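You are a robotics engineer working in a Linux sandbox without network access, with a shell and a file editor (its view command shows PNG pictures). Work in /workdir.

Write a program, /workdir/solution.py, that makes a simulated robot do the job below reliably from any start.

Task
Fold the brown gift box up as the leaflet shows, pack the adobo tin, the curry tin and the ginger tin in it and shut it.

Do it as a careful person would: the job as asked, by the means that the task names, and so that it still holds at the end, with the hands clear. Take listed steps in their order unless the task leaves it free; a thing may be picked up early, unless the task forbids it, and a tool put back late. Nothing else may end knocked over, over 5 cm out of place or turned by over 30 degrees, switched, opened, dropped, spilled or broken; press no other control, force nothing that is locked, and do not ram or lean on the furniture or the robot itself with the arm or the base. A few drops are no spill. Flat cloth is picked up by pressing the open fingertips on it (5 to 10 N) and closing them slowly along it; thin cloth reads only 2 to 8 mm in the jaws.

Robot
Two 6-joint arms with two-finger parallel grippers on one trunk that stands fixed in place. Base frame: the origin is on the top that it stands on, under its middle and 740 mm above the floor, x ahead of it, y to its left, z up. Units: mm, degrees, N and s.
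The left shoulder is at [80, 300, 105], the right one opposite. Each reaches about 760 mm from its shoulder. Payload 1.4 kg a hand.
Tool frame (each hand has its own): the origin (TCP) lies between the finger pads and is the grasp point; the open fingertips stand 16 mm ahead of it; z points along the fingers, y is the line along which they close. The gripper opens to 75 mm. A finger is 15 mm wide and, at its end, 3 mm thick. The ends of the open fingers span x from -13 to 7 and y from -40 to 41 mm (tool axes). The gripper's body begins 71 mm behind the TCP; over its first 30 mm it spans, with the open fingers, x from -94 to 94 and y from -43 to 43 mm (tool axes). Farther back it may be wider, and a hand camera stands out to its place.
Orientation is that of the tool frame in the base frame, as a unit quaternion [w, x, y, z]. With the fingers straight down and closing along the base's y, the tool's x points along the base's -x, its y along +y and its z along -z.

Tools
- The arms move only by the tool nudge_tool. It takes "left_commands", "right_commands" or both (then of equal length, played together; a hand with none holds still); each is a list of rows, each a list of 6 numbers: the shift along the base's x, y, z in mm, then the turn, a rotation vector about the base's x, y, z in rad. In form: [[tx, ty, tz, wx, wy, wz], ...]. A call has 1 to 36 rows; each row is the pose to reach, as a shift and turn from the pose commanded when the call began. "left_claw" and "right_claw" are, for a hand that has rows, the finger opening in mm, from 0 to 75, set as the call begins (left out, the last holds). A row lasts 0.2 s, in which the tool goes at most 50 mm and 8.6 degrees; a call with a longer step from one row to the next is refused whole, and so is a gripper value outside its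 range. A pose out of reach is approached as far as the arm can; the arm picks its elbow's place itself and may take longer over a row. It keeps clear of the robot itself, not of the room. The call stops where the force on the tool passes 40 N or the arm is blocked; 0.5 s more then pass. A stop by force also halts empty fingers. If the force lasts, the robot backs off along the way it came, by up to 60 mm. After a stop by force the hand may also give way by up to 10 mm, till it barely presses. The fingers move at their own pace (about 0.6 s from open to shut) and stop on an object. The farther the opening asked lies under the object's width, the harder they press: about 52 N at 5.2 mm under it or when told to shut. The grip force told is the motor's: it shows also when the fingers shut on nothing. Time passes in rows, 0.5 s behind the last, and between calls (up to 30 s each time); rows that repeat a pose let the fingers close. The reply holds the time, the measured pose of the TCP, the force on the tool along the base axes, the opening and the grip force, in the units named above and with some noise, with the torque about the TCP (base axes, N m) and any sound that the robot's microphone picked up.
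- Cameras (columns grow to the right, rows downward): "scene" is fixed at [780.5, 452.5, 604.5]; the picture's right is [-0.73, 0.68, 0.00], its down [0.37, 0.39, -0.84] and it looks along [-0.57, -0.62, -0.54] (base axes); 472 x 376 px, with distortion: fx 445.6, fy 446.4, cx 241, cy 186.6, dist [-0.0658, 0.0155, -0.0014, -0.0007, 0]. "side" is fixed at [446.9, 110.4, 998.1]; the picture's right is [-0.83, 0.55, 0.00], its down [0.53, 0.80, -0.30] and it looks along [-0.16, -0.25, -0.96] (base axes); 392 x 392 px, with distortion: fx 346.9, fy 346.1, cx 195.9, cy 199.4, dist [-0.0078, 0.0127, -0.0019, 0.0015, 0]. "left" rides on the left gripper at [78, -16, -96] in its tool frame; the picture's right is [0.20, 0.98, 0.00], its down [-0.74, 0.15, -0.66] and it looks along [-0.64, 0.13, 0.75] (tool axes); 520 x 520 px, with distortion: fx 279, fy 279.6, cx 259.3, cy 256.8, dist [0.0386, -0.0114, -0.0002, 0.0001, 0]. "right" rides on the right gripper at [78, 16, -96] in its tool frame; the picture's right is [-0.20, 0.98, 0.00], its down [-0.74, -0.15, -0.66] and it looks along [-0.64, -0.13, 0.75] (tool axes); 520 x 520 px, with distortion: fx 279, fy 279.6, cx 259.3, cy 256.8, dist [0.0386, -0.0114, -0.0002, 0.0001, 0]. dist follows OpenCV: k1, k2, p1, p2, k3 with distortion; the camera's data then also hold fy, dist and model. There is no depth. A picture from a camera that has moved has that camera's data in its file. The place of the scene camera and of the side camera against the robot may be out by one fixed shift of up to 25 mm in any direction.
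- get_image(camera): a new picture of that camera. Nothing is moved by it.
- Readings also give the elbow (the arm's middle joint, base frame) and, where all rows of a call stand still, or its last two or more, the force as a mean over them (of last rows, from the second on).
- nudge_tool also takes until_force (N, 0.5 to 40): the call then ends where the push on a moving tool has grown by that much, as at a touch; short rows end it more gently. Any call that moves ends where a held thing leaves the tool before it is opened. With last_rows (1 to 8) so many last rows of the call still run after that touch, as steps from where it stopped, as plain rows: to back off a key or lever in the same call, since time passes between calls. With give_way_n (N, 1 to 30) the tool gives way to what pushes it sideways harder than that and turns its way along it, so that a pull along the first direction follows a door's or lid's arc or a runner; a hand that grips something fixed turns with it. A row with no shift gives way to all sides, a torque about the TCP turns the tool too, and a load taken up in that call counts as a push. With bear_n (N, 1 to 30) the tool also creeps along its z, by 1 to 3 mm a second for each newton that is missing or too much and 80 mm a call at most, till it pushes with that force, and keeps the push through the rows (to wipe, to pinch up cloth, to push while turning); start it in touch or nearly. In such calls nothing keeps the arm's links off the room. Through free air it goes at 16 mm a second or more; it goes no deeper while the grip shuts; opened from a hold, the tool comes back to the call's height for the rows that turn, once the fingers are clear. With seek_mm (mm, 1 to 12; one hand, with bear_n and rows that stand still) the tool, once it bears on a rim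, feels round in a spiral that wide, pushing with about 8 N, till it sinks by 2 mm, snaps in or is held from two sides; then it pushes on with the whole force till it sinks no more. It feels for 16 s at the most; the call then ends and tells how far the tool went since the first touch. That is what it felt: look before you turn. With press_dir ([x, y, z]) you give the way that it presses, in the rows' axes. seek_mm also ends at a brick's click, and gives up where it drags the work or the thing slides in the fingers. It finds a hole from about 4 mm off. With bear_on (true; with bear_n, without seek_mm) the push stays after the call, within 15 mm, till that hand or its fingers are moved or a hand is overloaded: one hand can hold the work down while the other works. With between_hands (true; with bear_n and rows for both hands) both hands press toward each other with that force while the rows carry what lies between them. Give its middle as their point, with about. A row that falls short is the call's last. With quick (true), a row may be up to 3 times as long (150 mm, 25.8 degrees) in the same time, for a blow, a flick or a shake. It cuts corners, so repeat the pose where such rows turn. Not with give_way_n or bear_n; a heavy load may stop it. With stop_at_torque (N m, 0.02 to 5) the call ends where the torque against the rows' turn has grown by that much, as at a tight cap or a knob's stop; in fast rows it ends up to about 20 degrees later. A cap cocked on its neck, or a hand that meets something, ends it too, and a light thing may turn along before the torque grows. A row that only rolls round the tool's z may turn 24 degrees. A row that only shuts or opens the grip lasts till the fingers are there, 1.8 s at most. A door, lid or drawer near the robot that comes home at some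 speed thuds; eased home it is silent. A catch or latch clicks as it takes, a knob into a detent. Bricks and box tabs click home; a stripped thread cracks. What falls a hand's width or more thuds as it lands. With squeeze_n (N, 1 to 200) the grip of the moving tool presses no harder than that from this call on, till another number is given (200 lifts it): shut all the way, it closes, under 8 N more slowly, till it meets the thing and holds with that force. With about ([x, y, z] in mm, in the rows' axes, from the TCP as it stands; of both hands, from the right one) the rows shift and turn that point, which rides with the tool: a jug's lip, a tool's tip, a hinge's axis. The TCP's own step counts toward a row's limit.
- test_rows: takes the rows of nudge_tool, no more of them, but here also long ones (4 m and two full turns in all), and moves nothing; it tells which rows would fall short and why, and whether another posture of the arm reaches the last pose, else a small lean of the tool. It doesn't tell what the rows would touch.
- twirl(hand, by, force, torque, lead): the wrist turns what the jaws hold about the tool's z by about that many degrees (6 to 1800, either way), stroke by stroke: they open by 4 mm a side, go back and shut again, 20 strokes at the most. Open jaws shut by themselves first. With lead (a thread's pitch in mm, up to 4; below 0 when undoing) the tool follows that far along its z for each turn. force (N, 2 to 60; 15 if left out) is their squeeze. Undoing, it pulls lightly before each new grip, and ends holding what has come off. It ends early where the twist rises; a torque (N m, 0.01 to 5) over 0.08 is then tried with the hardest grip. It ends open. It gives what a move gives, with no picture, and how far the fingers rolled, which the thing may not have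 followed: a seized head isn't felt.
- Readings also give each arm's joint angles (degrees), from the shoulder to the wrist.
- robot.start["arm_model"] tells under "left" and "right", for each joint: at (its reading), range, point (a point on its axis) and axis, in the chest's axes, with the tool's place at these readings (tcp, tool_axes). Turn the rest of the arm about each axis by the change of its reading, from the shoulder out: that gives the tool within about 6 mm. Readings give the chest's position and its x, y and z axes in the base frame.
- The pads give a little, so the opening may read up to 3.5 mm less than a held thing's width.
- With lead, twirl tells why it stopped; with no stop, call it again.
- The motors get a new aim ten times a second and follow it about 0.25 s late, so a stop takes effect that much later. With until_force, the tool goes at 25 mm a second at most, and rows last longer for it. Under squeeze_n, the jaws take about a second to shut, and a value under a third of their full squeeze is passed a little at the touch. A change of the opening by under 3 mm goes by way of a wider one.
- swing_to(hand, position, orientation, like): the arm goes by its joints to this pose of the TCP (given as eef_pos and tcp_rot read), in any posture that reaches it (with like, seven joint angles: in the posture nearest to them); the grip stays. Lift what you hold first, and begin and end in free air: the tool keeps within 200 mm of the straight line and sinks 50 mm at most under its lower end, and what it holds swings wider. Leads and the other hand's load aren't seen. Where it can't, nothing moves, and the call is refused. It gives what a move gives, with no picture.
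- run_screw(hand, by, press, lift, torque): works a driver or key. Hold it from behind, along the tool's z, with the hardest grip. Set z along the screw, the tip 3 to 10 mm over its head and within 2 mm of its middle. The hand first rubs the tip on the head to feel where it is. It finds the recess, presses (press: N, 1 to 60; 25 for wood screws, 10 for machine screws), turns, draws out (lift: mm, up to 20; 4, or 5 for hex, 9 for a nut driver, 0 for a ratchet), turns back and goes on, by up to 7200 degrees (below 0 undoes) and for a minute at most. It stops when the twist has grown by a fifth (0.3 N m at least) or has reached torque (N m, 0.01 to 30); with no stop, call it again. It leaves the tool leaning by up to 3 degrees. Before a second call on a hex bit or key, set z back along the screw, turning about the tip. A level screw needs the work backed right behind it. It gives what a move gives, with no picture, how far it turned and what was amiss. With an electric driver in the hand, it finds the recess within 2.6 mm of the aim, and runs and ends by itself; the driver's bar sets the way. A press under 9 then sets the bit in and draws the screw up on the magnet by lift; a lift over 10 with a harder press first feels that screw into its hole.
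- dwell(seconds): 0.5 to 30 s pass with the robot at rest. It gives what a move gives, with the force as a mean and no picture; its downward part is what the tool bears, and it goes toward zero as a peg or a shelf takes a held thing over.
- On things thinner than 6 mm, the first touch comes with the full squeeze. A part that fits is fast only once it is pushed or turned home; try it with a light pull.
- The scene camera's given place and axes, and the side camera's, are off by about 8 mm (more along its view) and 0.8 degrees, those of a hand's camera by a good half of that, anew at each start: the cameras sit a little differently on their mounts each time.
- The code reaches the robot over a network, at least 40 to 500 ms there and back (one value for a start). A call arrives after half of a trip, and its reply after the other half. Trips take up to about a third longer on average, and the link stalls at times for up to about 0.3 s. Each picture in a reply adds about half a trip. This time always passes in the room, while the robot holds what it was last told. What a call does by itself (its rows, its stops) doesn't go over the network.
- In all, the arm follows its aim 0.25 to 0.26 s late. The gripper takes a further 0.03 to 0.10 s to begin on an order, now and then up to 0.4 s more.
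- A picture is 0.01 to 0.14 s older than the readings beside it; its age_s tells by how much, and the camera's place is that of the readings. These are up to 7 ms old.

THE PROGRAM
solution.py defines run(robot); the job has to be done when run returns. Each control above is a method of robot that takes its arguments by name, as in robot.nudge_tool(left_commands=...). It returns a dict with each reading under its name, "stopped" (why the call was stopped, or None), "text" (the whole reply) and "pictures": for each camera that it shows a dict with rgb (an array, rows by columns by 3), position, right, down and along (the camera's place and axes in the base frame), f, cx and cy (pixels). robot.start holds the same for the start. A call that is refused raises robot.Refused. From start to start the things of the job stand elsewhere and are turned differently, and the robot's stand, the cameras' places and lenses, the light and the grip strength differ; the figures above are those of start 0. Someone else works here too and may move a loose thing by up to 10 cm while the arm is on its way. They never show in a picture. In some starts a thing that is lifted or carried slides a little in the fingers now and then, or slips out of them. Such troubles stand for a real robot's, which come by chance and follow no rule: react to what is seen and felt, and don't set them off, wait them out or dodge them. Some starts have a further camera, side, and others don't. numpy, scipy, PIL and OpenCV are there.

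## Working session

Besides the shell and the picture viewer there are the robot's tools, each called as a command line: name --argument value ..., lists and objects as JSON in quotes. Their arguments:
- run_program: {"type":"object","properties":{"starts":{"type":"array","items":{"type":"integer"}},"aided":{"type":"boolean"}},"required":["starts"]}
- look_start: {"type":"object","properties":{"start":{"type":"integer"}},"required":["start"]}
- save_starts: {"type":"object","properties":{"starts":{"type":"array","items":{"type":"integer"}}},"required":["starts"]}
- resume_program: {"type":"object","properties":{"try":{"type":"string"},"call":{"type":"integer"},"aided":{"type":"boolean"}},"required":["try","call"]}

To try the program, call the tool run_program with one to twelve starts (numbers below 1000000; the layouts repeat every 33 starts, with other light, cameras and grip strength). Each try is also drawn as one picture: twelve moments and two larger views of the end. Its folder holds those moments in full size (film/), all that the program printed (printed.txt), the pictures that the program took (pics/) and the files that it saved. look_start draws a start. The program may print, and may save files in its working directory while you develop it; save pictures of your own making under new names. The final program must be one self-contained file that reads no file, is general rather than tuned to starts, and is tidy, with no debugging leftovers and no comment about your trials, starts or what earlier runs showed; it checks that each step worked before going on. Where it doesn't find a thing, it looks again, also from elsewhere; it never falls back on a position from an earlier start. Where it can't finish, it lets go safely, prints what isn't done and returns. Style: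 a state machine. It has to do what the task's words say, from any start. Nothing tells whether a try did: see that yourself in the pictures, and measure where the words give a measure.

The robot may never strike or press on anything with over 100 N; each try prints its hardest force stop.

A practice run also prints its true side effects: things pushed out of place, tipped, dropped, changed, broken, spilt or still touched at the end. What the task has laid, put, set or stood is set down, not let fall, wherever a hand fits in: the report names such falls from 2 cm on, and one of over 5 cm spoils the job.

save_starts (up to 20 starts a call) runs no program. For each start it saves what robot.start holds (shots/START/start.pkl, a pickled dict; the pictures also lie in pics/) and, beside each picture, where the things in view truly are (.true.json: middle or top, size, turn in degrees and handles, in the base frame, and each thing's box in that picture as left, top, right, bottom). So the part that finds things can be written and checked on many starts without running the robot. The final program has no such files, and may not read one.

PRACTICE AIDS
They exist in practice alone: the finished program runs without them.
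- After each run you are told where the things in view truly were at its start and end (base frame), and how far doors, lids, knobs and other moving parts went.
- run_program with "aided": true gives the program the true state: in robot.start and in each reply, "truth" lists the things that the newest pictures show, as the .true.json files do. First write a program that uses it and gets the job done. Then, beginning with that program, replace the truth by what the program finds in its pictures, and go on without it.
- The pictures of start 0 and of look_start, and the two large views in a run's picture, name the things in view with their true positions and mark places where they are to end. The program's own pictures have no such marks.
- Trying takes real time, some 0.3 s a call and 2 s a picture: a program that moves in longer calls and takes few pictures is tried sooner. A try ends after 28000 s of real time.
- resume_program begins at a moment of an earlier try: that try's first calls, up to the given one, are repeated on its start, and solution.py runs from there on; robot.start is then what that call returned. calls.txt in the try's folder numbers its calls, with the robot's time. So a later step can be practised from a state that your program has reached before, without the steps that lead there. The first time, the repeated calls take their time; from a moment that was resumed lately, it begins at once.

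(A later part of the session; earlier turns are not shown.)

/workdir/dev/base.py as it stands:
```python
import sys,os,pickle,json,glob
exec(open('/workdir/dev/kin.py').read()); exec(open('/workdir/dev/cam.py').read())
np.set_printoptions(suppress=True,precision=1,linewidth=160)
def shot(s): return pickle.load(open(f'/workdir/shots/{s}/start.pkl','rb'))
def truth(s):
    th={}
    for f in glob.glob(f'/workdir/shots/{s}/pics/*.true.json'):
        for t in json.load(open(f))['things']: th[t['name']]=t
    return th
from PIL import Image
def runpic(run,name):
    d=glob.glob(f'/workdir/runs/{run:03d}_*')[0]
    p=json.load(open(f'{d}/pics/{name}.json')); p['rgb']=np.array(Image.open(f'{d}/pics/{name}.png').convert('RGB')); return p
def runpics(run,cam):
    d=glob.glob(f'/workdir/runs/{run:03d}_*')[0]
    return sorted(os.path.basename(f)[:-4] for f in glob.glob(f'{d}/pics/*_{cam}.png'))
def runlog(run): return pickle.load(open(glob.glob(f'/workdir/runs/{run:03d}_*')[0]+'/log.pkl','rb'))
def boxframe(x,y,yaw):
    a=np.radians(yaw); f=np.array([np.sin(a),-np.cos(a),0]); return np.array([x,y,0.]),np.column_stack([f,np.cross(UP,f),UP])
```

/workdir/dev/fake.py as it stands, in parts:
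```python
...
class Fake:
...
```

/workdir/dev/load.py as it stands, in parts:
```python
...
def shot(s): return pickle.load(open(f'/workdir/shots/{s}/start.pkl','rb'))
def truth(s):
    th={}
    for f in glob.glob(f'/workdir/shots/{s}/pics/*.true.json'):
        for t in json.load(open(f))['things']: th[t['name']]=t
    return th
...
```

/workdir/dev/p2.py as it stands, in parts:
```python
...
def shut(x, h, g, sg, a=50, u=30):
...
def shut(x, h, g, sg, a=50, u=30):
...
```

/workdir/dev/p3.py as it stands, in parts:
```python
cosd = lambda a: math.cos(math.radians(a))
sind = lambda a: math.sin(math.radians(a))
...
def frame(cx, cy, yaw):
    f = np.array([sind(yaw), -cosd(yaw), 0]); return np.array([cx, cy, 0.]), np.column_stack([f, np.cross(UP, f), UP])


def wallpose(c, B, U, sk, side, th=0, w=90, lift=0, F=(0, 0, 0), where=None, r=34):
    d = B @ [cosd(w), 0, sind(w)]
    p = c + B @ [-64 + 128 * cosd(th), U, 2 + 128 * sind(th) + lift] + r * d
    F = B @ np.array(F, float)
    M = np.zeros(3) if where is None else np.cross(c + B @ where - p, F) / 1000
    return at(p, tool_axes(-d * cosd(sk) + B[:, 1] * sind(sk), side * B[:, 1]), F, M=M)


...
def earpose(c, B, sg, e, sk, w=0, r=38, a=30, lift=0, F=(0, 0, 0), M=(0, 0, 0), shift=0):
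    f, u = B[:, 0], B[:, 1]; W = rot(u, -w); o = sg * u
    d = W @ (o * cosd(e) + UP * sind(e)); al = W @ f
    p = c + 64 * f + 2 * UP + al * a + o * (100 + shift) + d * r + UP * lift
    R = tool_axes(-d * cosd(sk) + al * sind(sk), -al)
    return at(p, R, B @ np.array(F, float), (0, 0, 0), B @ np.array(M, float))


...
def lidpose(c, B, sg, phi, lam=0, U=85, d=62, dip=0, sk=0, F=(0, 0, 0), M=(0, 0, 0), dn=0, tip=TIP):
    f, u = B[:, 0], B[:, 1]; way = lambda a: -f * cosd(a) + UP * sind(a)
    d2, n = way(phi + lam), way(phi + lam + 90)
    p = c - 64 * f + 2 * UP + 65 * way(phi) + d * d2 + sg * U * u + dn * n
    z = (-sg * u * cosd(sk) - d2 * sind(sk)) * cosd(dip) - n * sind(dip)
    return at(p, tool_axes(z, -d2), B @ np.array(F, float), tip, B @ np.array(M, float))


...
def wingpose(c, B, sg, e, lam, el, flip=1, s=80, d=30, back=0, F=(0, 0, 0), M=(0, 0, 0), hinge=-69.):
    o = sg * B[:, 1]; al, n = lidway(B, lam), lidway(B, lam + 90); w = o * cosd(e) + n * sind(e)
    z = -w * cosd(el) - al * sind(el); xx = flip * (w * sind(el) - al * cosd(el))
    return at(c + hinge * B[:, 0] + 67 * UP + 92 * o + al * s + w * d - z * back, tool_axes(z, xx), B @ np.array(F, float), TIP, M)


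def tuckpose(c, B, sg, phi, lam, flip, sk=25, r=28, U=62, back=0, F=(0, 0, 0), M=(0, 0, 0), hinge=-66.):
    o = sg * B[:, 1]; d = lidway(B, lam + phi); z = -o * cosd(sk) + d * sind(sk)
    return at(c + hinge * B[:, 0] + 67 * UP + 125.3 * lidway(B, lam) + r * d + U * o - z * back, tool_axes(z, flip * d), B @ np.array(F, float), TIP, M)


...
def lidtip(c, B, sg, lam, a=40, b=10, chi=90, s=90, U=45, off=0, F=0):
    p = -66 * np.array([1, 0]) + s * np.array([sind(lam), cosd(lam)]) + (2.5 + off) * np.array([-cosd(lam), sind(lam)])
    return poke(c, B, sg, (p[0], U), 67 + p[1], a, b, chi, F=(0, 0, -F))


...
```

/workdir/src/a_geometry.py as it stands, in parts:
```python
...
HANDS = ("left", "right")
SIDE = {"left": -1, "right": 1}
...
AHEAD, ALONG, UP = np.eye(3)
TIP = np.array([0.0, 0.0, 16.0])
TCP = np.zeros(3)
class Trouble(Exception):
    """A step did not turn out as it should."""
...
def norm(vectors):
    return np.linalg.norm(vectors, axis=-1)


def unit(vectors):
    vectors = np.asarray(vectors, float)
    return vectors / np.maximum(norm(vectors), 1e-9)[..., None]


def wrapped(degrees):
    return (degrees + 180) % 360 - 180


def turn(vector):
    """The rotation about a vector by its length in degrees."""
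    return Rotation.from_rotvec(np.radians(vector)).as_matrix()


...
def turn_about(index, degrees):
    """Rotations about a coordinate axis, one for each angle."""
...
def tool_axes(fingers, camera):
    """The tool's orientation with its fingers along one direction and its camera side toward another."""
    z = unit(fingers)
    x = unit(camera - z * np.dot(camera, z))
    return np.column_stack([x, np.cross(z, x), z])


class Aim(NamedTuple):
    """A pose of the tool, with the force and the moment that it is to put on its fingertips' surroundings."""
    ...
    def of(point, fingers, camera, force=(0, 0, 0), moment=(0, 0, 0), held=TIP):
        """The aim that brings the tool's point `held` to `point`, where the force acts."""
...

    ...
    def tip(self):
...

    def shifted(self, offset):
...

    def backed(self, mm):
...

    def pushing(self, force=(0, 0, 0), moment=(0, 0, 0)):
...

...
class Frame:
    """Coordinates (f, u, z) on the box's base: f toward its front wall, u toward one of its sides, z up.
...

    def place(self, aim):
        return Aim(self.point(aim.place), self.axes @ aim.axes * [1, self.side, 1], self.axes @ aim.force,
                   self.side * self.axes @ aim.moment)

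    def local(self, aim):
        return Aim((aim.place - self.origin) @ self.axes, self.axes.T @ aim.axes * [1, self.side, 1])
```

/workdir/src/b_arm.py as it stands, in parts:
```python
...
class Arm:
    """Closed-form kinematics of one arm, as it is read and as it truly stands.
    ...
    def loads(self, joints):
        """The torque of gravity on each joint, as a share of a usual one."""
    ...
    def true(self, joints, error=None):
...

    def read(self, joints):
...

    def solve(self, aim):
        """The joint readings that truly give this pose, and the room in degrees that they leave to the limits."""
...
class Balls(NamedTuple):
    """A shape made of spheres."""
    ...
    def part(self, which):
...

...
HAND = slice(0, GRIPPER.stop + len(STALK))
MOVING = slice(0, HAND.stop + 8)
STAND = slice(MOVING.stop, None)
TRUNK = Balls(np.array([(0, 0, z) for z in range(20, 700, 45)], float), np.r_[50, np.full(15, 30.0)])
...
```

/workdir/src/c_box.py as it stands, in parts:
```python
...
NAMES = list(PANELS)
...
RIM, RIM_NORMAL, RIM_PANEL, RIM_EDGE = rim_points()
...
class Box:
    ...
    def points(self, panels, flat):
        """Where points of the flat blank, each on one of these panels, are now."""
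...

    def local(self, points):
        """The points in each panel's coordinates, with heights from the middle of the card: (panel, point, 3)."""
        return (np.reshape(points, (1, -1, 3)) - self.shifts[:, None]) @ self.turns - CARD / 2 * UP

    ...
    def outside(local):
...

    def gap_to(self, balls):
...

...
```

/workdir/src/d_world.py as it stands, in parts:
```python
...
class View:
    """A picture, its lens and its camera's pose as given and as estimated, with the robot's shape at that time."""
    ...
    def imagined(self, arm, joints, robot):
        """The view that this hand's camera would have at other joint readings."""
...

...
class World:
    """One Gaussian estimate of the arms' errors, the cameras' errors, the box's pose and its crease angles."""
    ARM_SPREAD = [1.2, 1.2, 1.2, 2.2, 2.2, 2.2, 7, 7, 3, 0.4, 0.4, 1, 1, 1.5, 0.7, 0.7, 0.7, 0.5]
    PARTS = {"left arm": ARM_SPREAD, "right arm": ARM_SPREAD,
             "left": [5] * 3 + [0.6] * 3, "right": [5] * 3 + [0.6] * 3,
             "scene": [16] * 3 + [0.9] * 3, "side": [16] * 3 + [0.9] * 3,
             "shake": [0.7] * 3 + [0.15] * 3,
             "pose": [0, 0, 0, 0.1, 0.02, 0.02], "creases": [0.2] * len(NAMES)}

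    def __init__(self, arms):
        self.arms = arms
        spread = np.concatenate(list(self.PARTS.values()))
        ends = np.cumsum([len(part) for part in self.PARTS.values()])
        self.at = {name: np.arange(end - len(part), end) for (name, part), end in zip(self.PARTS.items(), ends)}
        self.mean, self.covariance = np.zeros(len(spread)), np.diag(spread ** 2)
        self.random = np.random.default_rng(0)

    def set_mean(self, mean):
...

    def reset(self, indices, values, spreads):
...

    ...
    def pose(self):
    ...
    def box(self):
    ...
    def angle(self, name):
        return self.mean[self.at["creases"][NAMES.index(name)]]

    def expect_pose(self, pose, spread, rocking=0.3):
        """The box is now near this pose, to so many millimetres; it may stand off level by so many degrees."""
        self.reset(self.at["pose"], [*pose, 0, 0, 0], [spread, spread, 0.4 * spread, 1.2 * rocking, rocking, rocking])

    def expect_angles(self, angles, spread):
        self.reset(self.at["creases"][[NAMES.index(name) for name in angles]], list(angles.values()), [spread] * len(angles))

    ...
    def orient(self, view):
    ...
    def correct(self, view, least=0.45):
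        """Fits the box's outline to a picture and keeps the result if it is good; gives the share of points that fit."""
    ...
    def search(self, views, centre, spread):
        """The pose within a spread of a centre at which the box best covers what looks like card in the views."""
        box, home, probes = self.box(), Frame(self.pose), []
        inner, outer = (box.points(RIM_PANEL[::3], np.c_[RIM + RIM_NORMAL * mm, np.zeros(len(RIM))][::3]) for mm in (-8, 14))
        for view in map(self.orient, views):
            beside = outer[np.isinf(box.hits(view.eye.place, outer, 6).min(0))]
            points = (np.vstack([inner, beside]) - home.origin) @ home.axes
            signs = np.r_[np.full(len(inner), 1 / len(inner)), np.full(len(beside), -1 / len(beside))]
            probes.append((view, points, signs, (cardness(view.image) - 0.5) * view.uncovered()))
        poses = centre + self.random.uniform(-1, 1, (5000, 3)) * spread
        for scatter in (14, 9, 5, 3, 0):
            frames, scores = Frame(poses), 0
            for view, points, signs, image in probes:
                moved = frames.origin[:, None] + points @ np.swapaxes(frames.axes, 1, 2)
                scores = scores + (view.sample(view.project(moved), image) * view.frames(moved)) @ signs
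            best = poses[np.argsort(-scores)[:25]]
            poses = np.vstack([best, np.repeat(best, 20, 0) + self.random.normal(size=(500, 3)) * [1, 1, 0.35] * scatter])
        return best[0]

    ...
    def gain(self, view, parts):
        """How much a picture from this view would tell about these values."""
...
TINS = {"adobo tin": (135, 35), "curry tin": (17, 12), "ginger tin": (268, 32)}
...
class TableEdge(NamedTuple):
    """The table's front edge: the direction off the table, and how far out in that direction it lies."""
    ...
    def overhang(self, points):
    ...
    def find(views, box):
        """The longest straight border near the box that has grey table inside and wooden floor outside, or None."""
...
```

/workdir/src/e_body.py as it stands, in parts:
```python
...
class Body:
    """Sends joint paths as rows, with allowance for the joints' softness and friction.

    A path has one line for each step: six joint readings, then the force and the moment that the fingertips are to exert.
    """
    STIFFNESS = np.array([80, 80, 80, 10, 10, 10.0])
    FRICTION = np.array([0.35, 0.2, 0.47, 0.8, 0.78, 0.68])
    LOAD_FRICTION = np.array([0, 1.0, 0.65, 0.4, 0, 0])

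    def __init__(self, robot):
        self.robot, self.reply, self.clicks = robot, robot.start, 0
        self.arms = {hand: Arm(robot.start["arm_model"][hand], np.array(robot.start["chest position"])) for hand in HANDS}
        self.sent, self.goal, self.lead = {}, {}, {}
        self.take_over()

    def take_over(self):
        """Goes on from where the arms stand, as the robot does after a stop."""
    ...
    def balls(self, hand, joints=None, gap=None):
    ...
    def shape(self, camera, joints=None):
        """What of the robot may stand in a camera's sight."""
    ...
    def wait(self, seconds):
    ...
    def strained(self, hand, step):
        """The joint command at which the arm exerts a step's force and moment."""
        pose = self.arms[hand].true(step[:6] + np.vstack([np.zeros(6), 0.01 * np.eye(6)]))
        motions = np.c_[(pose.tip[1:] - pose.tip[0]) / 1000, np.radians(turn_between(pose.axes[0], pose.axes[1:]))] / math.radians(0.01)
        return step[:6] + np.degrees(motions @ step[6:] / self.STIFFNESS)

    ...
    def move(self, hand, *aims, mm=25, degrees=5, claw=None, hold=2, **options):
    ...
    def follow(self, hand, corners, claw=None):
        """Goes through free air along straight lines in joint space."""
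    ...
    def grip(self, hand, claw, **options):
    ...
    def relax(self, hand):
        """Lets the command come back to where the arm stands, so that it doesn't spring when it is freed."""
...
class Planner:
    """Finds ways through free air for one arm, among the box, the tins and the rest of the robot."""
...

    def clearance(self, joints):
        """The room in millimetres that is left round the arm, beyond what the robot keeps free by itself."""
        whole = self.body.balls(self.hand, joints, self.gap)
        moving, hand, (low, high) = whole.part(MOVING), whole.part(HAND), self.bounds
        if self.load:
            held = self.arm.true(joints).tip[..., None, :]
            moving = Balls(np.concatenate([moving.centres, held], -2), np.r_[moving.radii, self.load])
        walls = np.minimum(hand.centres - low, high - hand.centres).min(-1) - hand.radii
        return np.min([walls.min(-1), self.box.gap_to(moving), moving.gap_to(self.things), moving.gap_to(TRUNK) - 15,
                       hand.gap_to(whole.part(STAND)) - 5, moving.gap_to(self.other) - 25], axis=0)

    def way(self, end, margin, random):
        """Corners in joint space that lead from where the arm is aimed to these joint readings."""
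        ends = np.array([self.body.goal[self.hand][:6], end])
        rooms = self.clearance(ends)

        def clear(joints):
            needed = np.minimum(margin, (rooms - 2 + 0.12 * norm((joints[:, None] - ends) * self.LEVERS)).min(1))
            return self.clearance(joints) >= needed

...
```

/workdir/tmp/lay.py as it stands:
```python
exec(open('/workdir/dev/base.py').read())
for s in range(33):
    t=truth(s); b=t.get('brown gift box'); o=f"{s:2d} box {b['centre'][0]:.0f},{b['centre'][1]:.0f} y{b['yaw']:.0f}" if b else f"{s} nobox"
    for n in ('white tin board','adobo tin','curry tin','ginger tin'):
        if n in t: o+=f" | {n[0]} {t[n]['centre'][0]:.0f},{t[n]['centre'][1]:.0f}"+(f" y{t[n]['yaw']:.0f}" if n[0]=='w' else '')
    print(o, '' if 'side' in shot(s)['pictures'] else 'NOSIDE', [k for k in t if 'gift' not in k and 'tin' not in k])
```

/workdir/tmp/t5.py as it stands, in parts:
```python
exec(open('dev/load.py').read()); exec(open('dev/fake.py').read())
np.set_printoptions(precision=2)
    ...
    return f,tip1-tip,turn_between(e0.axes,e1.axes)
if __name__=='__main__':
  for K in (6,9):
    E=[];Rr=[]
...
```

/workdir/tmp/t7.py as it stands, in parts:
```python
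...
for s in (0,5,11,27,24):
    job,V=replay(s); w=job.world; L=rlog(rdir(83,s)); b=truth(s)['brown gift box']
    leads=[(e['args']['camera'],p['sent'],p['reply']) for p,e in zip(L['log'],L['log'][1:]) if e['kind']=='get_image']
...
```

```bash
cd /workdir; export OMP_NUM_THREADS=1
python3 - <<'E'
p='src/d_world.py'; s=open(p).read()
s=s.replace("    ARM_SPREAD = [1.2, 1.2, 1.2, 2.2, 2.2, 2.2, 7, 7, 3, 0.4, 0.4, 1, 1, 1.5, 0.7, 0.7, 0.7, 0.5]\n",
"    ARM_USUAL = [0, 0, 0, 0, 0, 0, 6, 0, -1.5, 0, -0.8, 0, 0, 0, 0.5, 0.27, 0.4, 0.4]\n    ARM_SPREAD = [1.4, 1.4, 1.4, 2, 2, 2, 3.5, 3.5, 2, 0.3, 0.3, 0.7, 0.7, 1, 0.12, 0.12, 0.12, 0.12]\n")
s=s.replace('"left": [5] * 3 + [0.6] * 3, "right": [5] * 3 + [0.6] * 3,','"left": [5] * 3 + [0.4] * 3, "right": [5] * 3 + [0.4] * 3,')
s=s.replace("""        self.mean, self.covariance = np.zeros(len(spread)), np.diag(spread ** 2)
""","""        self.covariance = np.diag(spread ** 2)
        self.set_mean(np.r_[self.ARM_USUAL, self.ARM_USUAL, np.zeros(len(spread) - 2 * Arm.ERRORS)])
""")
s=s.replace('"shake": [0.7] * 3 + [0.15] * 3,','"shake": [0.6] * 3 + [0.12] * 3,')
open(p,'w').write(s)
p='src/e_body.py'; s=open(p).read()
s=s.replace("""    FRICTION = np.array([0.35, 0.2, 0.47, 0.8, 0.78, 0.68])
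    LOAD_FRICTION = np.array([0, 1.0, 0.65, 0.4, 0, 0])
""","""    FRICTION = np.array([0.35, 0.2, 0.41, 0.62, 0.78, 0.68])
    LOAD_FRICTION = np.array([0, 1.0, 0.57, 0.31, 0, 0])
    DROOP = np.array([0, 0.12, -0.2, -0.15, -0.47, 0])
""")
s=s.replace("""        return step[:6] + np.degrees(motions @ step[6:] / self.STIFFNESS)""","""        return step[:6] + np.degrees(motions @ step[6:] / self.STIFFNESS) + self.DROOP * self.arms[hand].loads(step[:6])""")
open(p,'w').write(s)
E
sed -i 's/for K in (6,9)/for K in (4,6,9)/' tmp/t5.py; python3 tmp/t5.py; ls tmp/*.py | tr '\n' ' '
```

```text
4 rms [1.16 1.19 0.88] [0.23 0.21 0.25]
6 rms [1.05 1.05 0.71] [0.19 0.19 0.24]
0 left True minfit 0.87 tip err [1.7  0.96 0.31 1.41 1.91] rot [0.26 0.14 0.3  0.37 0.29]
0 right True minfit 0.86 tip err [2.02 1.69 1.93 1.41 0.88] rot [0.42 0.28 0.19 0.29 0.67]
5 left True minfit 0.7 tip err [1.45 3.07 0.61 1.81 1.35] rot [0.52 0.87 0.15 0.24 0.23]
5 right True minfit 0.82 tip err [1.64 1.4  2.   1.08 1.63] rot [0.23 0.15 0.15 0.16 0.21]
11 left True minfit 0.81 tip err [2.16 2.19 1.14 1.85 1.46] rot [0.16 0.28 0.16 0.18 0.15]
11 right True minfit 0.81 tip err [1.51 0.81 1.34 1.13 1.27] rot [0.26 0.28 0.25 0.17 0.41]
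27 left True minfit 0.88 tip err [1.11 2.08 1.8  3.69 1.29] rot [0.16 0.23 0.3  0.29 0.1 ]
27 right True minfit 0.75 tip err [0.89 1.17 0.46 1.72 0.36] rot [0.33 0.16 0.23 0.5  0.3 ]
24 left True minfit 0.81 tip err [2.58 0.31 1.34 1.92 2.  ] rot [0.25 0.53 0.17 0.4  0.36]
24 right True minfit 0.85 tip err [1.31 0.4  1.28 1.88 0.54] rot [0.29 0.27 0.46 0.54 0.17]
9 rms [1.04 1.04 0.65] [0.18 0.16 0.22]
tmp/an1.py tmp/an2.py tmp/an3.py tmp/band.py tmp/c1.py tmp/fit0.py tmp/fit1.py tmp/fit2.py tmp/free.py tmp/go.py tmp/lag.py tmp/lay.py tmp/m4.py tmp/off.py tmp/reach.py tmp/s1.py tmp/s10.py tmp/s11.py tmp/s12.py tmp/s13.py tmp/s2.py tmp/s3.py tmp/s4.py tmp/s5.py tmp/s6.py tmp/s7.py tmp/s8.py tmp/s9.py tmp/stiff.py tmp/t1.py tmp/t10.py tmp/t11.py tmp/t12.py tmp/t2.py tmp/t3.py tmp/t4.py tmp/t5.py tmp/t6.py tmp/t7.py tmp/t8.py tmp/t9.py tmp/top.py tmp/up.py 
```

```bash
cd /workdir
cat > src/f_aims.py <<'E'


# ----------------------------------------------------------------------------------------------------------- gestures
# All aims are given in the box's frame (f, u, z), for a hand that works from the box's +u side.

class Stroke(NamedTuple):
    """A move through aims, with the finger opening that is set as it begins and the seconds to wait at its end."""
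    aims: list
    claw: float = None
    mm: float = 25
    hold: int = 2
    wait: int = 0


def shutting(aim, mm=6):
    return Stroke([aim], claw=0, mm=mm, hold=4)


def aims_of(*gestures):
    return [aim for gesture in gestures for stroke in gesture for aim in stroke.aims]


def rising(degrees):
    """The direction that rises by this angle from +f, and beyond 90 degrees sinks toward -f."""
    return np.array([cosd(degrees), 0, sind(degrees)])


def poke(f, u, z, inward, backward=0, roll=0, force=(0, 0, 0), held=TIP):
    """Fingers from above, leaning inward and backward; their jaws close along u at roll 0 and along f at roll 90."""
    fingers = unit([-np.tan(np.radians(backward)), -np.tan(np.radians(inward)), -1])
    return Aim.of(np.array([f, u, z], float), fingers, np.cross([sind(roll), -cosd(roll), 0], fingers), force, held=held)


def ear_aim(ear, skew, wall=0, depth=38, height=30, offset=(0, 0, 0), force=(0, 0, 0), moment=(0, 0, 0)):
    """A grip on the front ear from its free end, with the ear and the front wall at these angles."""
    out = ALONG * cosd(ear) + rising(wall + 90) * sind(ear)
    point = np.array([64, 100, 2]) + rising(wall) * height + out * depth + offset
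    return Aim.of(point, rising(wall) * sind(skew) - out * cosd(skew), -rising(wall), force, moment, TCP)


EAR_SPOT = np.array([50, 130, 0])
TAKE_EAR = [Stroke([ear_aim(45, 30, offset=(0, 45, 40))], claw=60),
            Stroke([ear_aim(45, 30, offset=(0, 45, -10)), ear_aim(45, 30, offset=(0, 0, -10))], mm=12),
            shutting(ear_aim(45, 30), 25)]
LIFT_EAR = [Stroke([ear_aim(70, 30, offset=(0, 0, 6)), ear_aim(90, 30, offset=(0, 0, 6))], mm=15)]
RETAKE_EAR = [Stroke([ear_aim(80, -5, 0, 34, 26)], claw=30), shutting(ear_aim(80, -5, 0, 34, 26))]
BEND_FRONT = [Stroke([ear_aim(85, -5, wall, 34, 26, force=(0, 0, -3), moment=(0, -0.5, 0)) for wall in (14, 30, 46, 62)], mm=15, hold=4)]


def wall_aim(u, skew, camera, force=(0, 0, 0)):
    """A grip on the upright front wall from above."""
    return Aim.of(np.array([64, u, 36.0]), ALONG * sind(skew) - UP * cosd(skew), camera * ALONG, force)


def take_wall(angle, u, skew, camera):
    """Straddles the front wall at its present angle and scoops it upright while the jaws shut."""
    aim = wall_aim(u, skew, camera)
    out = AHEAD * max(0, 64 * cosd(angle) - 25)
    return [Stroke([aim.shifted(out).backed(60)], claw=75),
            Stroke([aim.shifted(out + UP * 64 * (sind(angle) - 1))], mm=12),
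            shutting(aim.pushing((0, 0, -3)))]


def lid_aim(wall, lid=0, u=80, dip=0, skew=20, above=0, force=(0, 0, 0), moment=(0, 0, 0), held=TIP):
    """A grip on the lid from its side, over the wing, with the back wall and the lid at these angles."""
    along, normal = rising(180 - wall - lid), rising(90 - wall - lid)
    point = np.array([-64, u, 2]) + 65 * rising(180 - wall) + 78 * along + above * normal
    return Aim.of(point, -(ALONG * cosd(skew) + along * sind(skew)) * cosd(dip) - normal * sind(dip), -along, force, moment, held)


def lower_finger(wall, lid, u, dip, skew, above):
    return lid_aim(wall, lid, u, dip, skew, above, held=TIP - 37.5 * ALONG)


WING_SPOT = np.array([-207, 122, 0])
TAKE_FLAT_LID = [Stroke([lower_finger(0, 0, 185, 35, 0, 50)], claw=75),
                 Stroke([lower_finger(0, 0, 180, 35, 0, -16), lower_finger(0, 0, 122, 35, 0, -16)], mm=15),
                 Stroke([lower_finger(25, 10, 118, 15, 10, -5), lower_finger(25, 10, 115, 5, 20, -5), lower_finger(25, 10, 80, 0, 20, -8)], mm=15),
                 shutting(lid_aim(25, 5), 8)]


def take_raised_lid(wall, lid):
    return [Stroke([lid_aim(wall, lid).backed(110)], claw=60), Stroke([lid_aim(wall, lid)]), shutting(lid_aim(wall, lid))]


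def raise_lid(start):
    return [Stroke([*(lid_aim(wall) for wall in (45, 70) if wall > start), lid_aim(95, force=(0, 0, -3))], mm=20)]


CREASE_BACK = [Stroke([lid_aim(wall, force=(0, 0, -push), moment=(0, 0.3, 0))
                       for wall, push in ((110, 4), (130, 4), (145, 4), (155, 4), (160, 8), (163, 13))], mm=15, wait=90),
               Stroke([lid_aim(120, force=(0, 0, -2)), lid_aim(95)], mm=20)]


def behind_ear(end, angle, radius):
    """The point (f, u) just outside the front (end 1) or back (end -1) ear of an upright wall."""
    return np.array([end * (64 - radius * sind(angle) + 4 * cosd(angle)), 100 + radius * cosd(angle) + 4 * sind(angle)])


def sweep_ears(inward, backward):
    """Pushes the back ear and the front ear round with the shut fingertips."""
    back = [poke(*behind_ear(-1, angle, radius) - (6, 0), 35, 57, max(lean, backward), -lean / 1.6, (cosd(angle), -1.3 * sind(angle), 0))
            for angle, radius, lean in ((0, 38, 0), (30, 42, 5), (60, 44, 15), (85, 44, 26), (115, 42, 38))]
    front = [poke(*behind_ear(1, angle, 42), 28, inward, 0, 90, (-cosd(angle), -sind(angle), 0)) for angle in (0, 30, 60, 100)]
    return [Stroke([poke(-110, 195, 70, 57, backward)], claw=0),
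            Stroke([poke(-112, 170, 40, 57, backward), poke(-105, 138, 35, 57, backward)]),
            Stroke(back, mm=12, hold=12),
            Stroke([poke(-10, 160, 50, 50, 10), poke(30, 165, 95, inward, 0, 90), poke(95, 142, 90, inward, 0, 90)]),
            Stroke([poke(95, 138, 28, inward, 0, 90), *front], mm=15, hold=10),
            Stroke([poke(10, 155, 28, inward, 0, 90)])]


CREASE_EARS = [Stroke([poke(-4, 155, 25, 38, 0, 90)], claw=66),
               Stroke([poke(-4, u, 25, 38, 0, 90, (0, -push, 0)) for u, push in ((125, 0), (100, 3.5), (75, 3))], mm=12),
               Stroke([poke(-6, 55, 25, 35, 0, 90, (0, -1.5, 0))], claw=75, mm=8, hold=4, wait=25),
               Stroke([poke(0, 100, 25, 38, 0, 90), poke(0, 160, 35, 38, 0, 90)], claw=30)]
NUDGE_BACK = [Stroke([poke(-110, 170, 50, 60)], claw=0),
              Stroke([poke(-110, 90, 48, 60), poke(-75, 90, 48, 60), poke(-68, 90, 48, 60, force=(3, 0, 0))], mm=12),
              Stroke([poke(-95, 90, 48, 60), poke(-100, 170, 50, 60)], mm=12)]


def lift_side(backward):
    """Gets the shut fingertips under the side wall's free end, and raises the wall on them."""
    return [Stroke([poke(0, 265, 50, 45, backward)], claw=0),
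            Stroke([poke(0, 265, 12, 48, backward), poke(0, 215, 12, 50, backward)], mm=15),
            Stroke([poke(0, 205, 45, 50, backward)], mm=10),
            Stroke([poke(0, u, z, inward, 20, force=(0, -push, lift)) for u, z, inward, push, lift in
                    ((175, 75, 48, 0.7, 0.7), (145, 85, 42, 1.2, 0.5), (115, 95, 35, 1.7, 0))], mm=12)]


def over_top(angle, inward, gap, push=2.5):
    """The inner one of the open fingers pushes the inner wall round the wall's top."""
    return poke(0, 100 - 45 * sind(angle), 67 + 45 * cosd(angle), inward, 28, force=(0, -push * cosd(angle), -push * sind(angle)),
                held=TIP + gap / 2 * ALONG)


ROLL_SIDE = [Stroke([over_top(-8, 35, 60, 1.5)], claw=60, mm=10),
             Stroke([over_top(30, 28, 60), over_top(60, 18, 60), over_top(90, 10, 60)], mm=10),
             Stroke([over_top(120, 6, 50)], claw=50, mm=10, hold=0),
             Stroke([poke(0, 90, 30, 6, 28, force=(0, 0, -1))], claw=34, mm=10),
             Stroke([poke(0, 99, 26, 0, 28)], claw=0, mm=10, hold=6)]
CLICK_SIDE = [Stroke([poke(15, 100, 90, 15, 25)]), Stroke([poke(5, 82, 80, 45, 20)], claw=0),
              Stroke([poke(0, 82, 55, 45, 20), poke(0, 82, 50, 45, 20, force=(0, 0, -13))], mm=6, hold=3),
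              Stroke([poke(0, 82, 55, 45, 20), poke(10, 120, 120, 40, 20)])]
SIDE_GRIP = poke(17, 100, 25, 0, 25)
TAKE_SIDE = [Stroke([poke(45, 104, 95, 12, 25)], claw=45), Stroke([SIDE_GRIP]), shutting(SIDE_GRIP)]

TIN_GRIP = np.array([0, 0, 8.0])
TIN_SPOTS = [(15, -52, 25), (-13, 0, 18), (15, 52, 12)]


def put_tin(f, u, lean):
    """The way in, from beside the box down to a spot on its base."""
    def at(z, more=0, ahead=0, push=0):
        return poke(f + ahead, u + max(0, z - 30) * (40 - u) / 160, z, lean + more, 0, 90, (0, 0, -push), TIN_GRIP)
    gate = poke(45, 170 + 0.47 * (40 - u), 105, lean + 15, 0, 90, held=TIN_GRIP)
    return [gate, at(100, 12, 15 - f), at(55, 3), at(25), at(14, push=2)]


def on_lid(lid, along, u, hinge=-66):
    """A point of the lid, which leans forward from upright by this angle."""
    return np.array([hinge, u, 67]) + along * rising(90 - lid)


def wing_aim(wing, lid, slant, along=80, depth=30, push=0):
    """A grip on the lid's wing from its free corner."""
    up, out = rising(90 - lid), ALONG * cosd(wing) + rising(-lid) * sind(wing)
    point = on_lid(lid, along, 92, np.interp(lid, (-5, 15), (-69, -66))) + out * depth
    return Aim.of(point, -out * cosd(slant) - up * sind(slant), out * sind(slant) - up * cosd(slant), (0, 0, -push))


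def take_wing(lid, slant):
    def before(along, depth, ahead):
        aim = wing_aim(25, lid, slant)
        return aim.shifted(wing_aim(0, lid, slant, along, depth).tip + ahead * AHEAD - aim.tip)
    return [Stroke([before(95, 90, 12)], claw=70), Stroke([before(80, 30, 8)], mm=15), shutting(wing_aim(22, lid, slant), 25)]


def lid_tip(lid, along=108, above=0, push=0):
    """The shut fingertips on the lid's outside."""
    f, u, z = on_lid(lid, along, 35) + (2.5 + above) * rising(180 - lid)
    return poke(f, u, z, 40, 22, 90, (0, 0, -push))


CATCH_LID = [Stroke([poke(-10, 135, 145, 5, 50), poke(-15, 110, 180, 30, 25, 45)], claw=0),
             Stroke([lid_tip(44, 135, 25), lid_tip(45, 135, push=1.5)], mm=12)]
LOWER_LID = [Stroke([lid_tip(52, 121, push=3), lid_tip(60, 110, push=3)], mm=6)]
REACH_LID = [Stroke([lid_tip(68, above=25)], claw=0), Stroke([lid_tip(72)])]
PRESS_LID = [Stroke([lid_tip(80, push=2), lid_tip(90, push=3), lid_tip(91, push=8)], mm=8),
             Stroke([lid_tip(88), lid_tip(70, above=15), lid_tip(66, above=30)])]
STEADY = [Stroke([poke(-35, 125, 120, 25, 15)], claw=0), Stroke([poke(-35, 110, 76, 25, 15)]),
          Stroke([poke(-35, 96, 73, 25, 15), *(poke(-35, 97, 68, 25, 15, force=(0, 0, -push)) for push in (2, 11))], mm=6)]


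def flap_aim(flap, lid, pull=0.0, moment=0.0):
    """A grip on the tuck flap from its side."""
    out = rising(90 - lid - flap)
    return Aim.of(on_lid(lid, 125.3, 76) + 38 * out, out * sind(13) - ALONG * cosd(13), out, pull * rising(180 - lid), (0, moment, 0))


def take_flap(lid):
    aim = flap_aim(19, lid)
    around = aim.shifted(flap_aim(0, lid).tip - aim.tip)
    return [Stroke([around.shifted((0, 55, 8))], claw=40), Stroke([around.shifted((0, 0, 5))]),
            shutting(aim.shifted(flap_aim(19, lid - 3).tip - aim.tip))]


TUCK_FLAP = [Stroke([flap_aim(28, 58, 1.4, 0.12), flap_aim(50, 48, 2, 0.13)]),
             Stroke([flap_aim(flap, 48, 2, 0.03 + 0.002 * flap) for flap in np.linspace(50, 108, 7)], hold=6),
             Stroke([flap_aim(108, 54, 1, 0.24), flap_aim(108, 60, 1, 0.24)], mm=8),
             Stroke([flap_aim(flap, lid, 0.3, 0.24) for flap, lid in ((107, 64), (106, 67), (104, 70))], mm=8),
             Stroke([flap_aim(95, 70, 0, 0.05)], mm=6),
             Stroke([flap_aim(95, 70)], claw=11),
             Stroke([flap_aim(95, 69).backed(25), flap_aim(95, 67).backed(60)], mm=8)]
E
cat > tmp/cmp.py <<'E'
exec(open('dev/load.py').read())
old={'np':np,'math':math,'UP':UP,'TIP':TIP,'unit':unit,'tool_axes':lambda z,x:tool_axes(np.array(z,float),np.array(x,float)),'rot':lambda a,d:turn(unit(a)*d)}
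exec(open('dev/p3.py').read(),old); o=type('o',(),{k:staticmethod(v) for k,v in old.items() if callable(v)})
for sg in (1,-1):
    c,B=o.frame(300,-100,260); F=Frame((300,-100,260),sg)
    def cmp(n,a,b):
        b=F.place(b); print(n,round(float(abs(a[0]-b.place).max()+abs(a[1]-b.axes).max()+abs(a[2]-np.r_[b.force,b.moment]).max()),4),end='; ')
    cmp('poke',o.poke(c,B,sg,(3,4),5,30,10,20,F=(1,2,3)),poke(3,4,5,30,10,20,(1,2,3)))
    cmp('ear',o.earpose(c,B,sg,85,-5,40,r=34,a=26,F=(0,0,-3),M=(0,-.5,0)),ear_aim(85,-5,40,34,26,force=(0,0,-3),moment=(0,-.5,0)))
    cmp('wall',o.wallpose(c,B,60*sg,-28*sg,-sg),wall_aim(60,-28,-1))
    cmp('lid',o.lidpose(c,B,sg,25,10,118,78,15,10,dn=-5,tip=(0,-sg*37.5,16)),lower_finger(25,10,118,15,10,-5))
    cmp('wing',o.wingpose(c,B,sg,98,45,60,hinge=-66,F=(0,0,-1.5)),wing_aim(98,45,60,push=1.5))
    cmp('tip',o.lidtip(c,B,sg,44,40,22,s=135,U=35,off=25,F=2),lid_tip(44,135,25,2))
    cmp('flap',o.tuckpose(c,B,sg,100,60,1,13,38,76,F=(-cosd(60),0,sind(60)),M=B[:,1]*.2),flap_aim(100,60,1,.2))
    K=lambda *a,**k:o.poke(c,B,sg,*a,chi=0,**k); s=-np.sign(K((0,0),0,0)[1][:,1]@B[:,1])*sg
    cmp('roll',K((0,100-45*sind(60)),67+45*cosd(60),18,28,F=(0,-2.5*cosd(60),-2.5*sind(60)),tip=(0,s*30,16)),over_top(60,18,60)); print()
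E
python3 tmp/cmp.py; python3 tmp/lay.py | cut -c1-130
```

```text
poke 0.0; ear 0.0; wall 0.0; lid 0.0; wing 0.0; tip 0.0; flap 0.0; roll 0.0; 
poke 0.0; ear 0.0; wall 0.0; lid 0.0; wing 0.0; tip 0.0; flap 0.0; roll 0.0; 
 0 box 286,-243 y59 | w 276,170 y49 | a 342,112 | c 276,170 | g 209,227  []
 1 box 246,-264 y110 | w 229,114 y130 | a 297,170 | c 229,114 | g 161,58  []
 2 box 234,-229 y122 | w 196,150 y-80 | a 109,135 | c 196,150 | g 283,165  []
 3 box 278,-218 y81 | w 216,120 y-76 | a 130,99 | c 216,120 | g 301,141  []
 4 box 281,-108 y61 | w 235,278 y8 | a 248,191 | c 235,278 | g 222,365  []
 5 box 264,146 y64 | a 369,609 | c 285,635 | g 201,661  []
 6 box 292,-232 y83 | w 263,179 y-124 | a 190,228 | c 263,179 | g 336,130  []
 7 box 250,-202 y107 | w 167,100 y89 | a 255,99 | c 167,100 | g 79,101  []
 8 box 268,-195 y106 | w 225,160 y-94 | a 137,166 | c 225,160 | g 313,154  []
 9 box 244,203 y123 | w 207,524 y-140 | a 150,591 | c 207,524 | g 264,457  []
10 box 271,-209 y76 | w 259,224 y-175 | a 252,312 | c 259,224 | g 266,137  []
11 box 300,-229 y102 | w 240,115 y-68 | a 159,82 | c 240,115 | g 322,149  []
12 box 339,216 y98 | a 7,468 | c 95,475 | g 183,483  []
13 box 227,-177 y102 | w 248,159 y-148 | a 202,234 | c 248,159 | g 294,84  []
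14 box 340,182 y88 | a 51,529 | c 130,569 | g 208,609  []
15 box 215,-47 y18 | w 358,279 y80 | a 445,263 | c 358,279 | g 272,295  []
16 box 340,205 y67 | a 162,615 | c 244,583 | g 325,550  []
17 box 271,-230 y127 | w 295,161 y-169 | a 278,247 | c 295,161 | g 311,74  []
18 box 239,163 y105 | a 222,677 | c 192,594 | g 162,511  []
19 box 288,-154 y107 | w 290,192 y77 | a 376,172 | c 290,192 | g 205,212  []
20 box 272,214 y88 | a 35,598 | c 119,625 | g 202,651  []
21 box 260,-312 y117 | w 198,120 y129 | a 267,176 | c 198,120 | g 130,65  []
22 box 230,-318 y101 | w 228,104 y50 | a 296,48 | c 228,104 | g 161,161  []
23 box 294,-226 y107 | w 225,164 y-101 | a 139,182 | c 225,164 | g 311,147  []
24 box 325,6 y112 | w 234,385 y29 | a 277,308 | c 234,385 | g 192,462  []
25 box 281,190 y71 | a 116,598 | c 201,623 | g 285,648  []
26 box 300,-200 y79 | w 251,195 y-84 | a 164,186 | c 251,195 | g 339,204  []
27 box 265,-307 y125 | w 297,72 y119 | a 375,114 | c 297,72 | g 220,30  []
28 box 230,190 y123 | a 67,594 | c 148,627 | g 230,661  []
29 box 244,182 y64 | a 124,584 | c 193,639 | g 263,693  []
30 box 260,-222 y112 | w 220,94 y65 | a 300,56 | c 220,94 | g 141,132  []
31 box 242,239 y79 | a 69,613 | c 156,624 | g 244,635  []
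32 box 248,128 y73 | a 366,592 | c 289,635 | g 213,679  []
```

```bash
cd /workdir; git init -q 2>/dev/null; rm src/g_job.py
python3 - <<'E'
p='src/e_body.py'; s=open(p).read()
old=s[s.index("    def clearance(self, joints):"):s.index("    def way(self, end")]
new='''    def fixed_clearance(self, whole):
        """The room in millimetres between the arm and what stays where it is, beyond what the robot keeps free by itself."""
        moving, (low, high) = whole.part(MOVING), self.bounds
        walls = np.minimum(moving.centres[..., :2] - low, high - moving.centres[..., :2]).min(-1) - moving.radii
        return np.min([walls.min(-1), moving.gap_to(self.things), moving.gap_to(TRUNK) - 15,
                       whole.part(HAND).gap_to(whole.part(STAND)) - 5], axis=0)

    def clearance(self, joints):
        whole = self.body.balls(self.hand, joints, self.gap)
        moving = whole.part(MOVING)
        rooms = [self.fixed_clearance(whole), (moving.centres[..., 2] - moving.radii).min(-1), self.box.gap_to(moving),
                 moving.gap_to(self.other) - 25]
        if self.load:
            load = Balls(self.arm.true(joints).tip[..., None, :], np.array([self.load]))
            rooms += [self.box.gap_to(load), load.gap_to(self.things)]
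        return np.min(rooms, axis=0)

'''
s=s.replace(old,new); open(p,'w').write(s)
E
cat > src/g_worker.py <<'E'


# ------------------------------------------------------------------------------------------------------------ working

class Need(NamedTuple):
    """Aims that a hand has to reach from one side of the box."""
    hand: str
    aims: list
    side: int = 0


class Worker:
    """Looks at the table, gets the hands about on it and moves the box to where they can work on it.

    The near arm is the one on whose side the box is worked on, and the far arm is the other.
    """
    BASE_CORNERS = np.array([(f, u, 0) for f in (-64, 64) for u in (-103, 103)], float)

    def __init__(self, robot):
        self.body = Body(robot)
        self.world = World(self.body.arms)
        self.random = np.random.default_rng(1)
        self.views = {camera: View(camera, picture, self.body.joints(camera) if camera in HANDS else None, self.body.shape(camera))
                      for camera, picture in robot.start["pictures"].items()}
        self.fixed = [camera for camera in ("side", "scene") if camera in self.views]
        self.tins, self.board, self.edge = {}, np.zeros((0, 3)), None
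        self.near, self.far = "right", "left"

    def look(self, *cameras):
        """Takes pictures and corrects the estimate with them; gives how well the best one fits."""
        for camera in cameras:
            self.views[camera] = self.body.picture(camera)
        return max(self.world.correct(self.views[camera]) or 0 for camera in cameras)

    def things(self):
        centres = np.vstack([*self.tins.values(), self.board, (0, 0, 0)])
        return Balls(centres, np.full(len(centres), 28.0))

    def planner(self, hand, gap=None, load=None):
        outermost = max([330, *(-SIDE[self.far] * self.things().centres[:, 1])]) + 120
        sides = sorted([-SIDE[self.near] * 620, -SIDE[self.far] * outermost])
        gap = max(self.body.gap(hand), gap or 0)
        return Planner(self.body, hand, self.world.box(), self.things(), np.array([(-110, sides[0]), (900, sides[1])]), gap, load)

    def travel(self, hand, aim, claw=None, margin=25, load=None):
        joints, room = self.body.arms[hand].solve(aim)
        if room < 1.5:
            raise Trouble(f"the {hand} arm can't reach {aim.place.round()}")
        self.body.follow(hand, self.planner(hand, claw, load).way(joints, margin, self.random), claw)

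    def park(self, hand):
        """Takes a hand to its own side, out of the other's way."""
        spots = [(x, y, z) for z in (130, 170) for y in ((470, 400, 330) if hand == self.near else (330, 300)) for x in (290, 240)]
        for x, y, z in spots:
            place = np.array([x, -SIDE[hand] * y, z], float)
            aim = Aim.of(place, -UP, self.body.arms[hand].foot - place)
            if self.planner(hand).clearance(self.body.arms[hand].solve(aim)[0]) > 25:
                break
        if norm(self.body.aim(hand).place - aim.place) > 20:
            self.travel(hand, aim)

    def viewpoints(self, hand, targets, distances, margin):
        """Free and reachable joint readings at which a hand's camera faces one of these points."""
        count = 1500
        tilt, heading, roll = self.random.uniform([0, 0, 0], [65, 360, 360], (count, 3)).T
        axes = turn_about(2, heading) @ turn_about(1, 180 - tilt) @ turn_about(2, roll)
        distance = self.random.uniform(*distances, count)
        seen = np.c_[78 - 0.26 * distance, np.zeros(count), 0.97 * distance - 96]
        places = targets[self.random.integers(len(targets), size=count)] - np.einsum("nij,nj->ni", axes, seen)
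        joints, room = self.body.arms[hand].solve(Aim(places, axes))
        joints = joints[room > 8]
        return joints[self.planner(hand, 75).clearance(joints) > margin] if len(joints) else joints

    def visit(self, hand, choices, worth, margin):
        """Goes to the best of these viewpoints to which there is a way; gives whether there was one."""
        for best in np.argsort(worth)[::-1][:4]:
            try:
                corners = self.planner(hand, 75).way(choices[best], margin, self.random)
            except Trouble:
                continue
            self.body.follow(hand, corners, 75)
            return True
        return False

    def effort(self, hand, joints):
        return norm((joints - self.body.joints(hand)) * Planner.LEVERS)

    def inspect(self, hand, parts, margin=35):
        """Takes a picture from the viewpoint that tells most about these values; gives how well it fits."""
        choices = self.viewpoints(hand, self.world.box().rim(), (190, 340), margin)[:45]
        worth = [self.world.gain(self.views[hand].imagined(self.body.arms[hand], joints, self.body.shape(hand, joints)), parts)
                 - 0.002 * self.effort(hand, joints) for joints in choices]
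        return self.look(hand) if self.visit(hand, choices, worth, margin) else 0

    def view_of(self, hand, target, margin=45):
        """A picture of a spot on the table, taken by a hand from a viewpoint near by."""
        choices = self.viewpoints(hand, np.array([target]), (220, 360), margin)
        steepness = -self.body.arms[hand].true(choices).axes[:, 2] @ [-0.64, 0, 0.75]
        self.visit(hand, choices, steepness - 0.0005 * self.effort(hand, choices), margin)
        return self.world.orient(self.body.picture(hand))

    def frame(self, hand, side=0):
        return Frame(self.world.pose, side or SIDE[hand])

    def perform(self, hand, gesture, side=0):
        frame = self.frame(hand, side)
        for stroke in gesture:
            self.body.move(hand, *map(frame.place, stroke.aims), mm=stroke.mm, claw=stroke.claw, hold=stroke.hold)
            self.body.wait(stroke.wait)

    def approach(self, hand, gesture, side=0):
        """Goes through free air to where a gesture begins, and looks from there."""
        self.travel(hand, self.frame(hand, side).place(gesture[0].aims[0]), gesture[0].claw)
        self.look(hand)

    def do(self, hand, gesture, side=0):
        self.approach(hand, gesture, side)
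        self.perform(hand, gesture, side)

    def check_grip(self, hand, what, least=0.8, most=5.0):
        if not least < self.body.gap(hand) < most:
            raise Trouble(f"the {hand} hand has not got {what}")

    def carry(self, hand, *stations, moment=0):
        """Slides the box through these poses by the grip that a hand has on it."""
        held = Frame(self.world.pose).local(self.body.aim(hand)).shifted(2 * UP).pushing(-1.5 * UP, moment * UP)
        self.body.move(hand, *(Frame(station).place(held) for station in stations), mm=15, degrees=6)
        self.world.expect_pose(stations[-1], 10, 1.5)

    def seat(self, hand, push):
        """Presses the box down on the table by the grip that a hand has on it, and keeps up this push."""
        aim = self.body.aim(hand)
        self.body.move(hand, aim.shifted(-8 * UP).pushing(-16 * UP))
        self.body.move(hand, aim.shifted((self.body.pose(hand).place[2] + 2 - aim.place[2]) * UP).pushing(-push * UP), hold=1)

    def release(self, hand, claw=40, back=70, aside=(0, 0, 0)):
        self.body.relax(hand)
        self.body.grip(hand, claw, hold=0)
        clear = self.body.aim(hand).backed(back)
        self.body.move(hand, clear, clear.shifted(aside), hold=1)

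    def mirrored(self, pose):
        """A pose that is given for work on the robot's right, taken to the side where the work is."""
        x, y, yaw = pose
        return np.array([x, y, yaw] if self.near == "right" else [x, -y, 180 - yaw], float)

    def rooms(self, poses, needs):
        """For each pose of the box, the room that is left to the arms' limits and to the things around."""
        rooms = []
        for hand, aims, side in needs:
            frames, planner = Frame(poses, side or SIDE[hand]), self.planner(hand)
            for aim in map(frames.place, aims):
                joints, room = self.body.arms[hand].solve(aim)
                rooms += [2.5 * room, planner.fixed_clearance(self.body.balls(hand, joints, 40)) + 8]
        return rooms

    def floor_room(self, poses):
        """For each pose of the box, its distance from the board and the tins."""
        rim, frames = self.frame("right").inside(self.world.box().rim()[::6]), Frame(poses)
        things = self.things().part(slice(0, -1))
        return Balls(frames.points(rim), np.zeros(len(rim))).gap_to(things) if len(things.radii) else np.full(len(poses), 99.0)

    def station(self, wish, needs, freedom=(90, 160, 22), overhang=None, sweep=(0,), jut=-8):
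        """The pose near a wished one that suits these needs best, and the room that it leaves.

        An overhang (point, mm) keeps a point of the box that far beyond the table's edge.  With a sweep, the box is to
        be turned by each of those angles as well.  The base's corners jut out over the edge by so much at the most.
        """
        now = self.world.pose
        best = wish = np.array([wish[0], wish[1], now[2] + wrapped(wish[2] - now[2])])
        for count, share in ((160, 1), (70, 0.4), (50, 0.15)):
            poses = best + self.random.uniform(-1, 1, (count, 3)) * freedom * share * (np.arange(count)[:, None] > 0)
            if overhang:
                poses[:, :2] -= np.outer(self.edge.overhang(Frame(poses).point(overhang[0])) - overhang[1], self.edge.outward[:2])
            rooms = [self.floor_room(now + (poses - now) * part) + 30 * (1 - part) for part in (0.35, 0.7)]
            for turned in (poses + [0, 0, angle] for angle in sweep):
                support = jut - self.edge.overhang(Frame(turned).points(self.BASE_CORNERS)).max(-1)
                rooms += [self.floor_room(turned), support + 25, *self.rooms(turned, needs)]
            rooms = np.minimum(rooms, 25)
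            scores = rooms.min(0) + rooms.mean(0) - norm((poses - wish) * [1, 1, 3]) / 25
            best = poses[scores.argmax()]
        return best, rooms.min(0)[scores.argmax()]
E
python3 - <<'E'
p='/workdir/src/a_geometry.py'; s=open(p).read()
s=s.replace('''    def place(self, aim):
        return Aim(self.point''','''    def points(self, local):
        return self.origin[..., None, :] + local @ np.swapaxes(self.axes, -1, -2)

    def inside(self, points):
        return (points - self.origin) @ self.axes

    def place(self, aim):
        return Aim(self.point''')
s=s.replace("return Aim((aim.place - self.origin) @ self.axes, ","return Aim(self.inside(aim.place), ")
open(p,'w').write(s)
p='/workdir/src/c_box.py'; s=open(p).read()
s=s.replace('''    def local(self, points):''','''    def rim(self, outward=0):
        return self.points(RIM_PANEL, np.c_[RIM + outward * RIM_NORMAL, np.zeros(len(RIM))])

    def local(self, points):''')
open(p,'w').write(s)
p='/workdir/src/d_world.py'; s=open(p).read()
s=s.replace("inner, outer = (box.points(RIM_PANEL[::3], np.c_[RIM + RIM_NORMAL * mm, np.zeros(len(RIM))][::3]) for mm in (-8, 14))","inner, outer = box.rim(-8)[::3], box.rim(14)[::3]")
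s=s.replace("points = (np.vstack([inner, beside]) - home.origin) @ home.axes","points = home.inside(np.vstack([inner, beside]))")
s=s.replace("moved = frames.origin[:, None] + points @ np.swapaxes(frames.axes, 1, 2)","moved = frames.points(points)")
s=s.replace('''    def expect_pose(self''','''    def creases(self, *names):
        return self.at["creases"][[NAMES.index(name) for name in names]]

    def expect_pose(self''')
s=s.replace('''return self.mean[self.at["creases"][NAMES.index(name)]]''','''return self.mean[self.creases(name)[0]]''')
s=s.replace('''self.reset(self.at["creases"][[NAMES.index(name) for name in angles]], ''','''self.reset(self.creases(*angles), ''')
open(p,'w').write(s)
E
cat > tmp/st.py <<'E'
exec(open('dev/load.py').read()); exec(open('dev/fake.py').read())
def setup(s):
    S=shot(s); job=Worker(Fake(S)); w=job.world; T=truth(s); b=T['brown gift box']
    w.expect_pose(np.r_[b['centre'][:2],b['yaw']],15,0.02)
    for c in job.fixed+list(HANDS): w.correct(job.views[c])
    job.tins={n:np.array(T[n]['centre']) for n in TINS}; P=np.array(list(job.tins.values())); a=unit(P[0]-P[2])
    job.board=np.array([P[1]*[1,1,0]+a*i+np.cross(UP,a)*j-18*UP for i in np.linspace(-115,115,8) for j in (-25,25)])
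    if (w.pose[1]+P[1,1])/2>270: job.near,job.far=job.far,job.near
    job.edge=TableEdge.find([w.orient(v) for v in job.views.values()],w.box())
    return job
if __name__=='__main__':
    out={}
    for s in range(33):
        j=setup(s); out[s]=j.edge and (tuple(j.edge.outward),j.edge.distance); print(s,j.edge and (round(np.degrees(np.arctan2(*j.edge.outward[1::-1]))),round(j.edge.distance)),end='; ')
    pickle.dump(out,open('tmp/edge.pkl','wb'))
E
OMP_NUM_THREADS=1 python3 tmp/st.py
```

```text
0 (0, 461); 1 (0, 417); 2 (0, 422); 3 (0, 417); 4 (1, 421); 5 (0, 464); 6 (0, 468); 7 (0, 411); 8 (0, 422); 9 (0, 411); 10 (0, 474); 11 (0, 420); 12 (0, 474); 13 (0, 412); 14 (0, 463); 15 (-45, 319); 16 (0, 470); 17 (0, 423); 18 (0, 419); 19 (0, 469); 20 (0, 412); 21 (0, 407); 22 (0, 411); 23 (0, 476); 24 (0, 459); 25 (0, 413); 26 (0, 473); 27 (0, 520); 28 (0, 411); 29 (0, 414); 30 (0, 421); 31 (0, 424); 32 (0, 465); 
```

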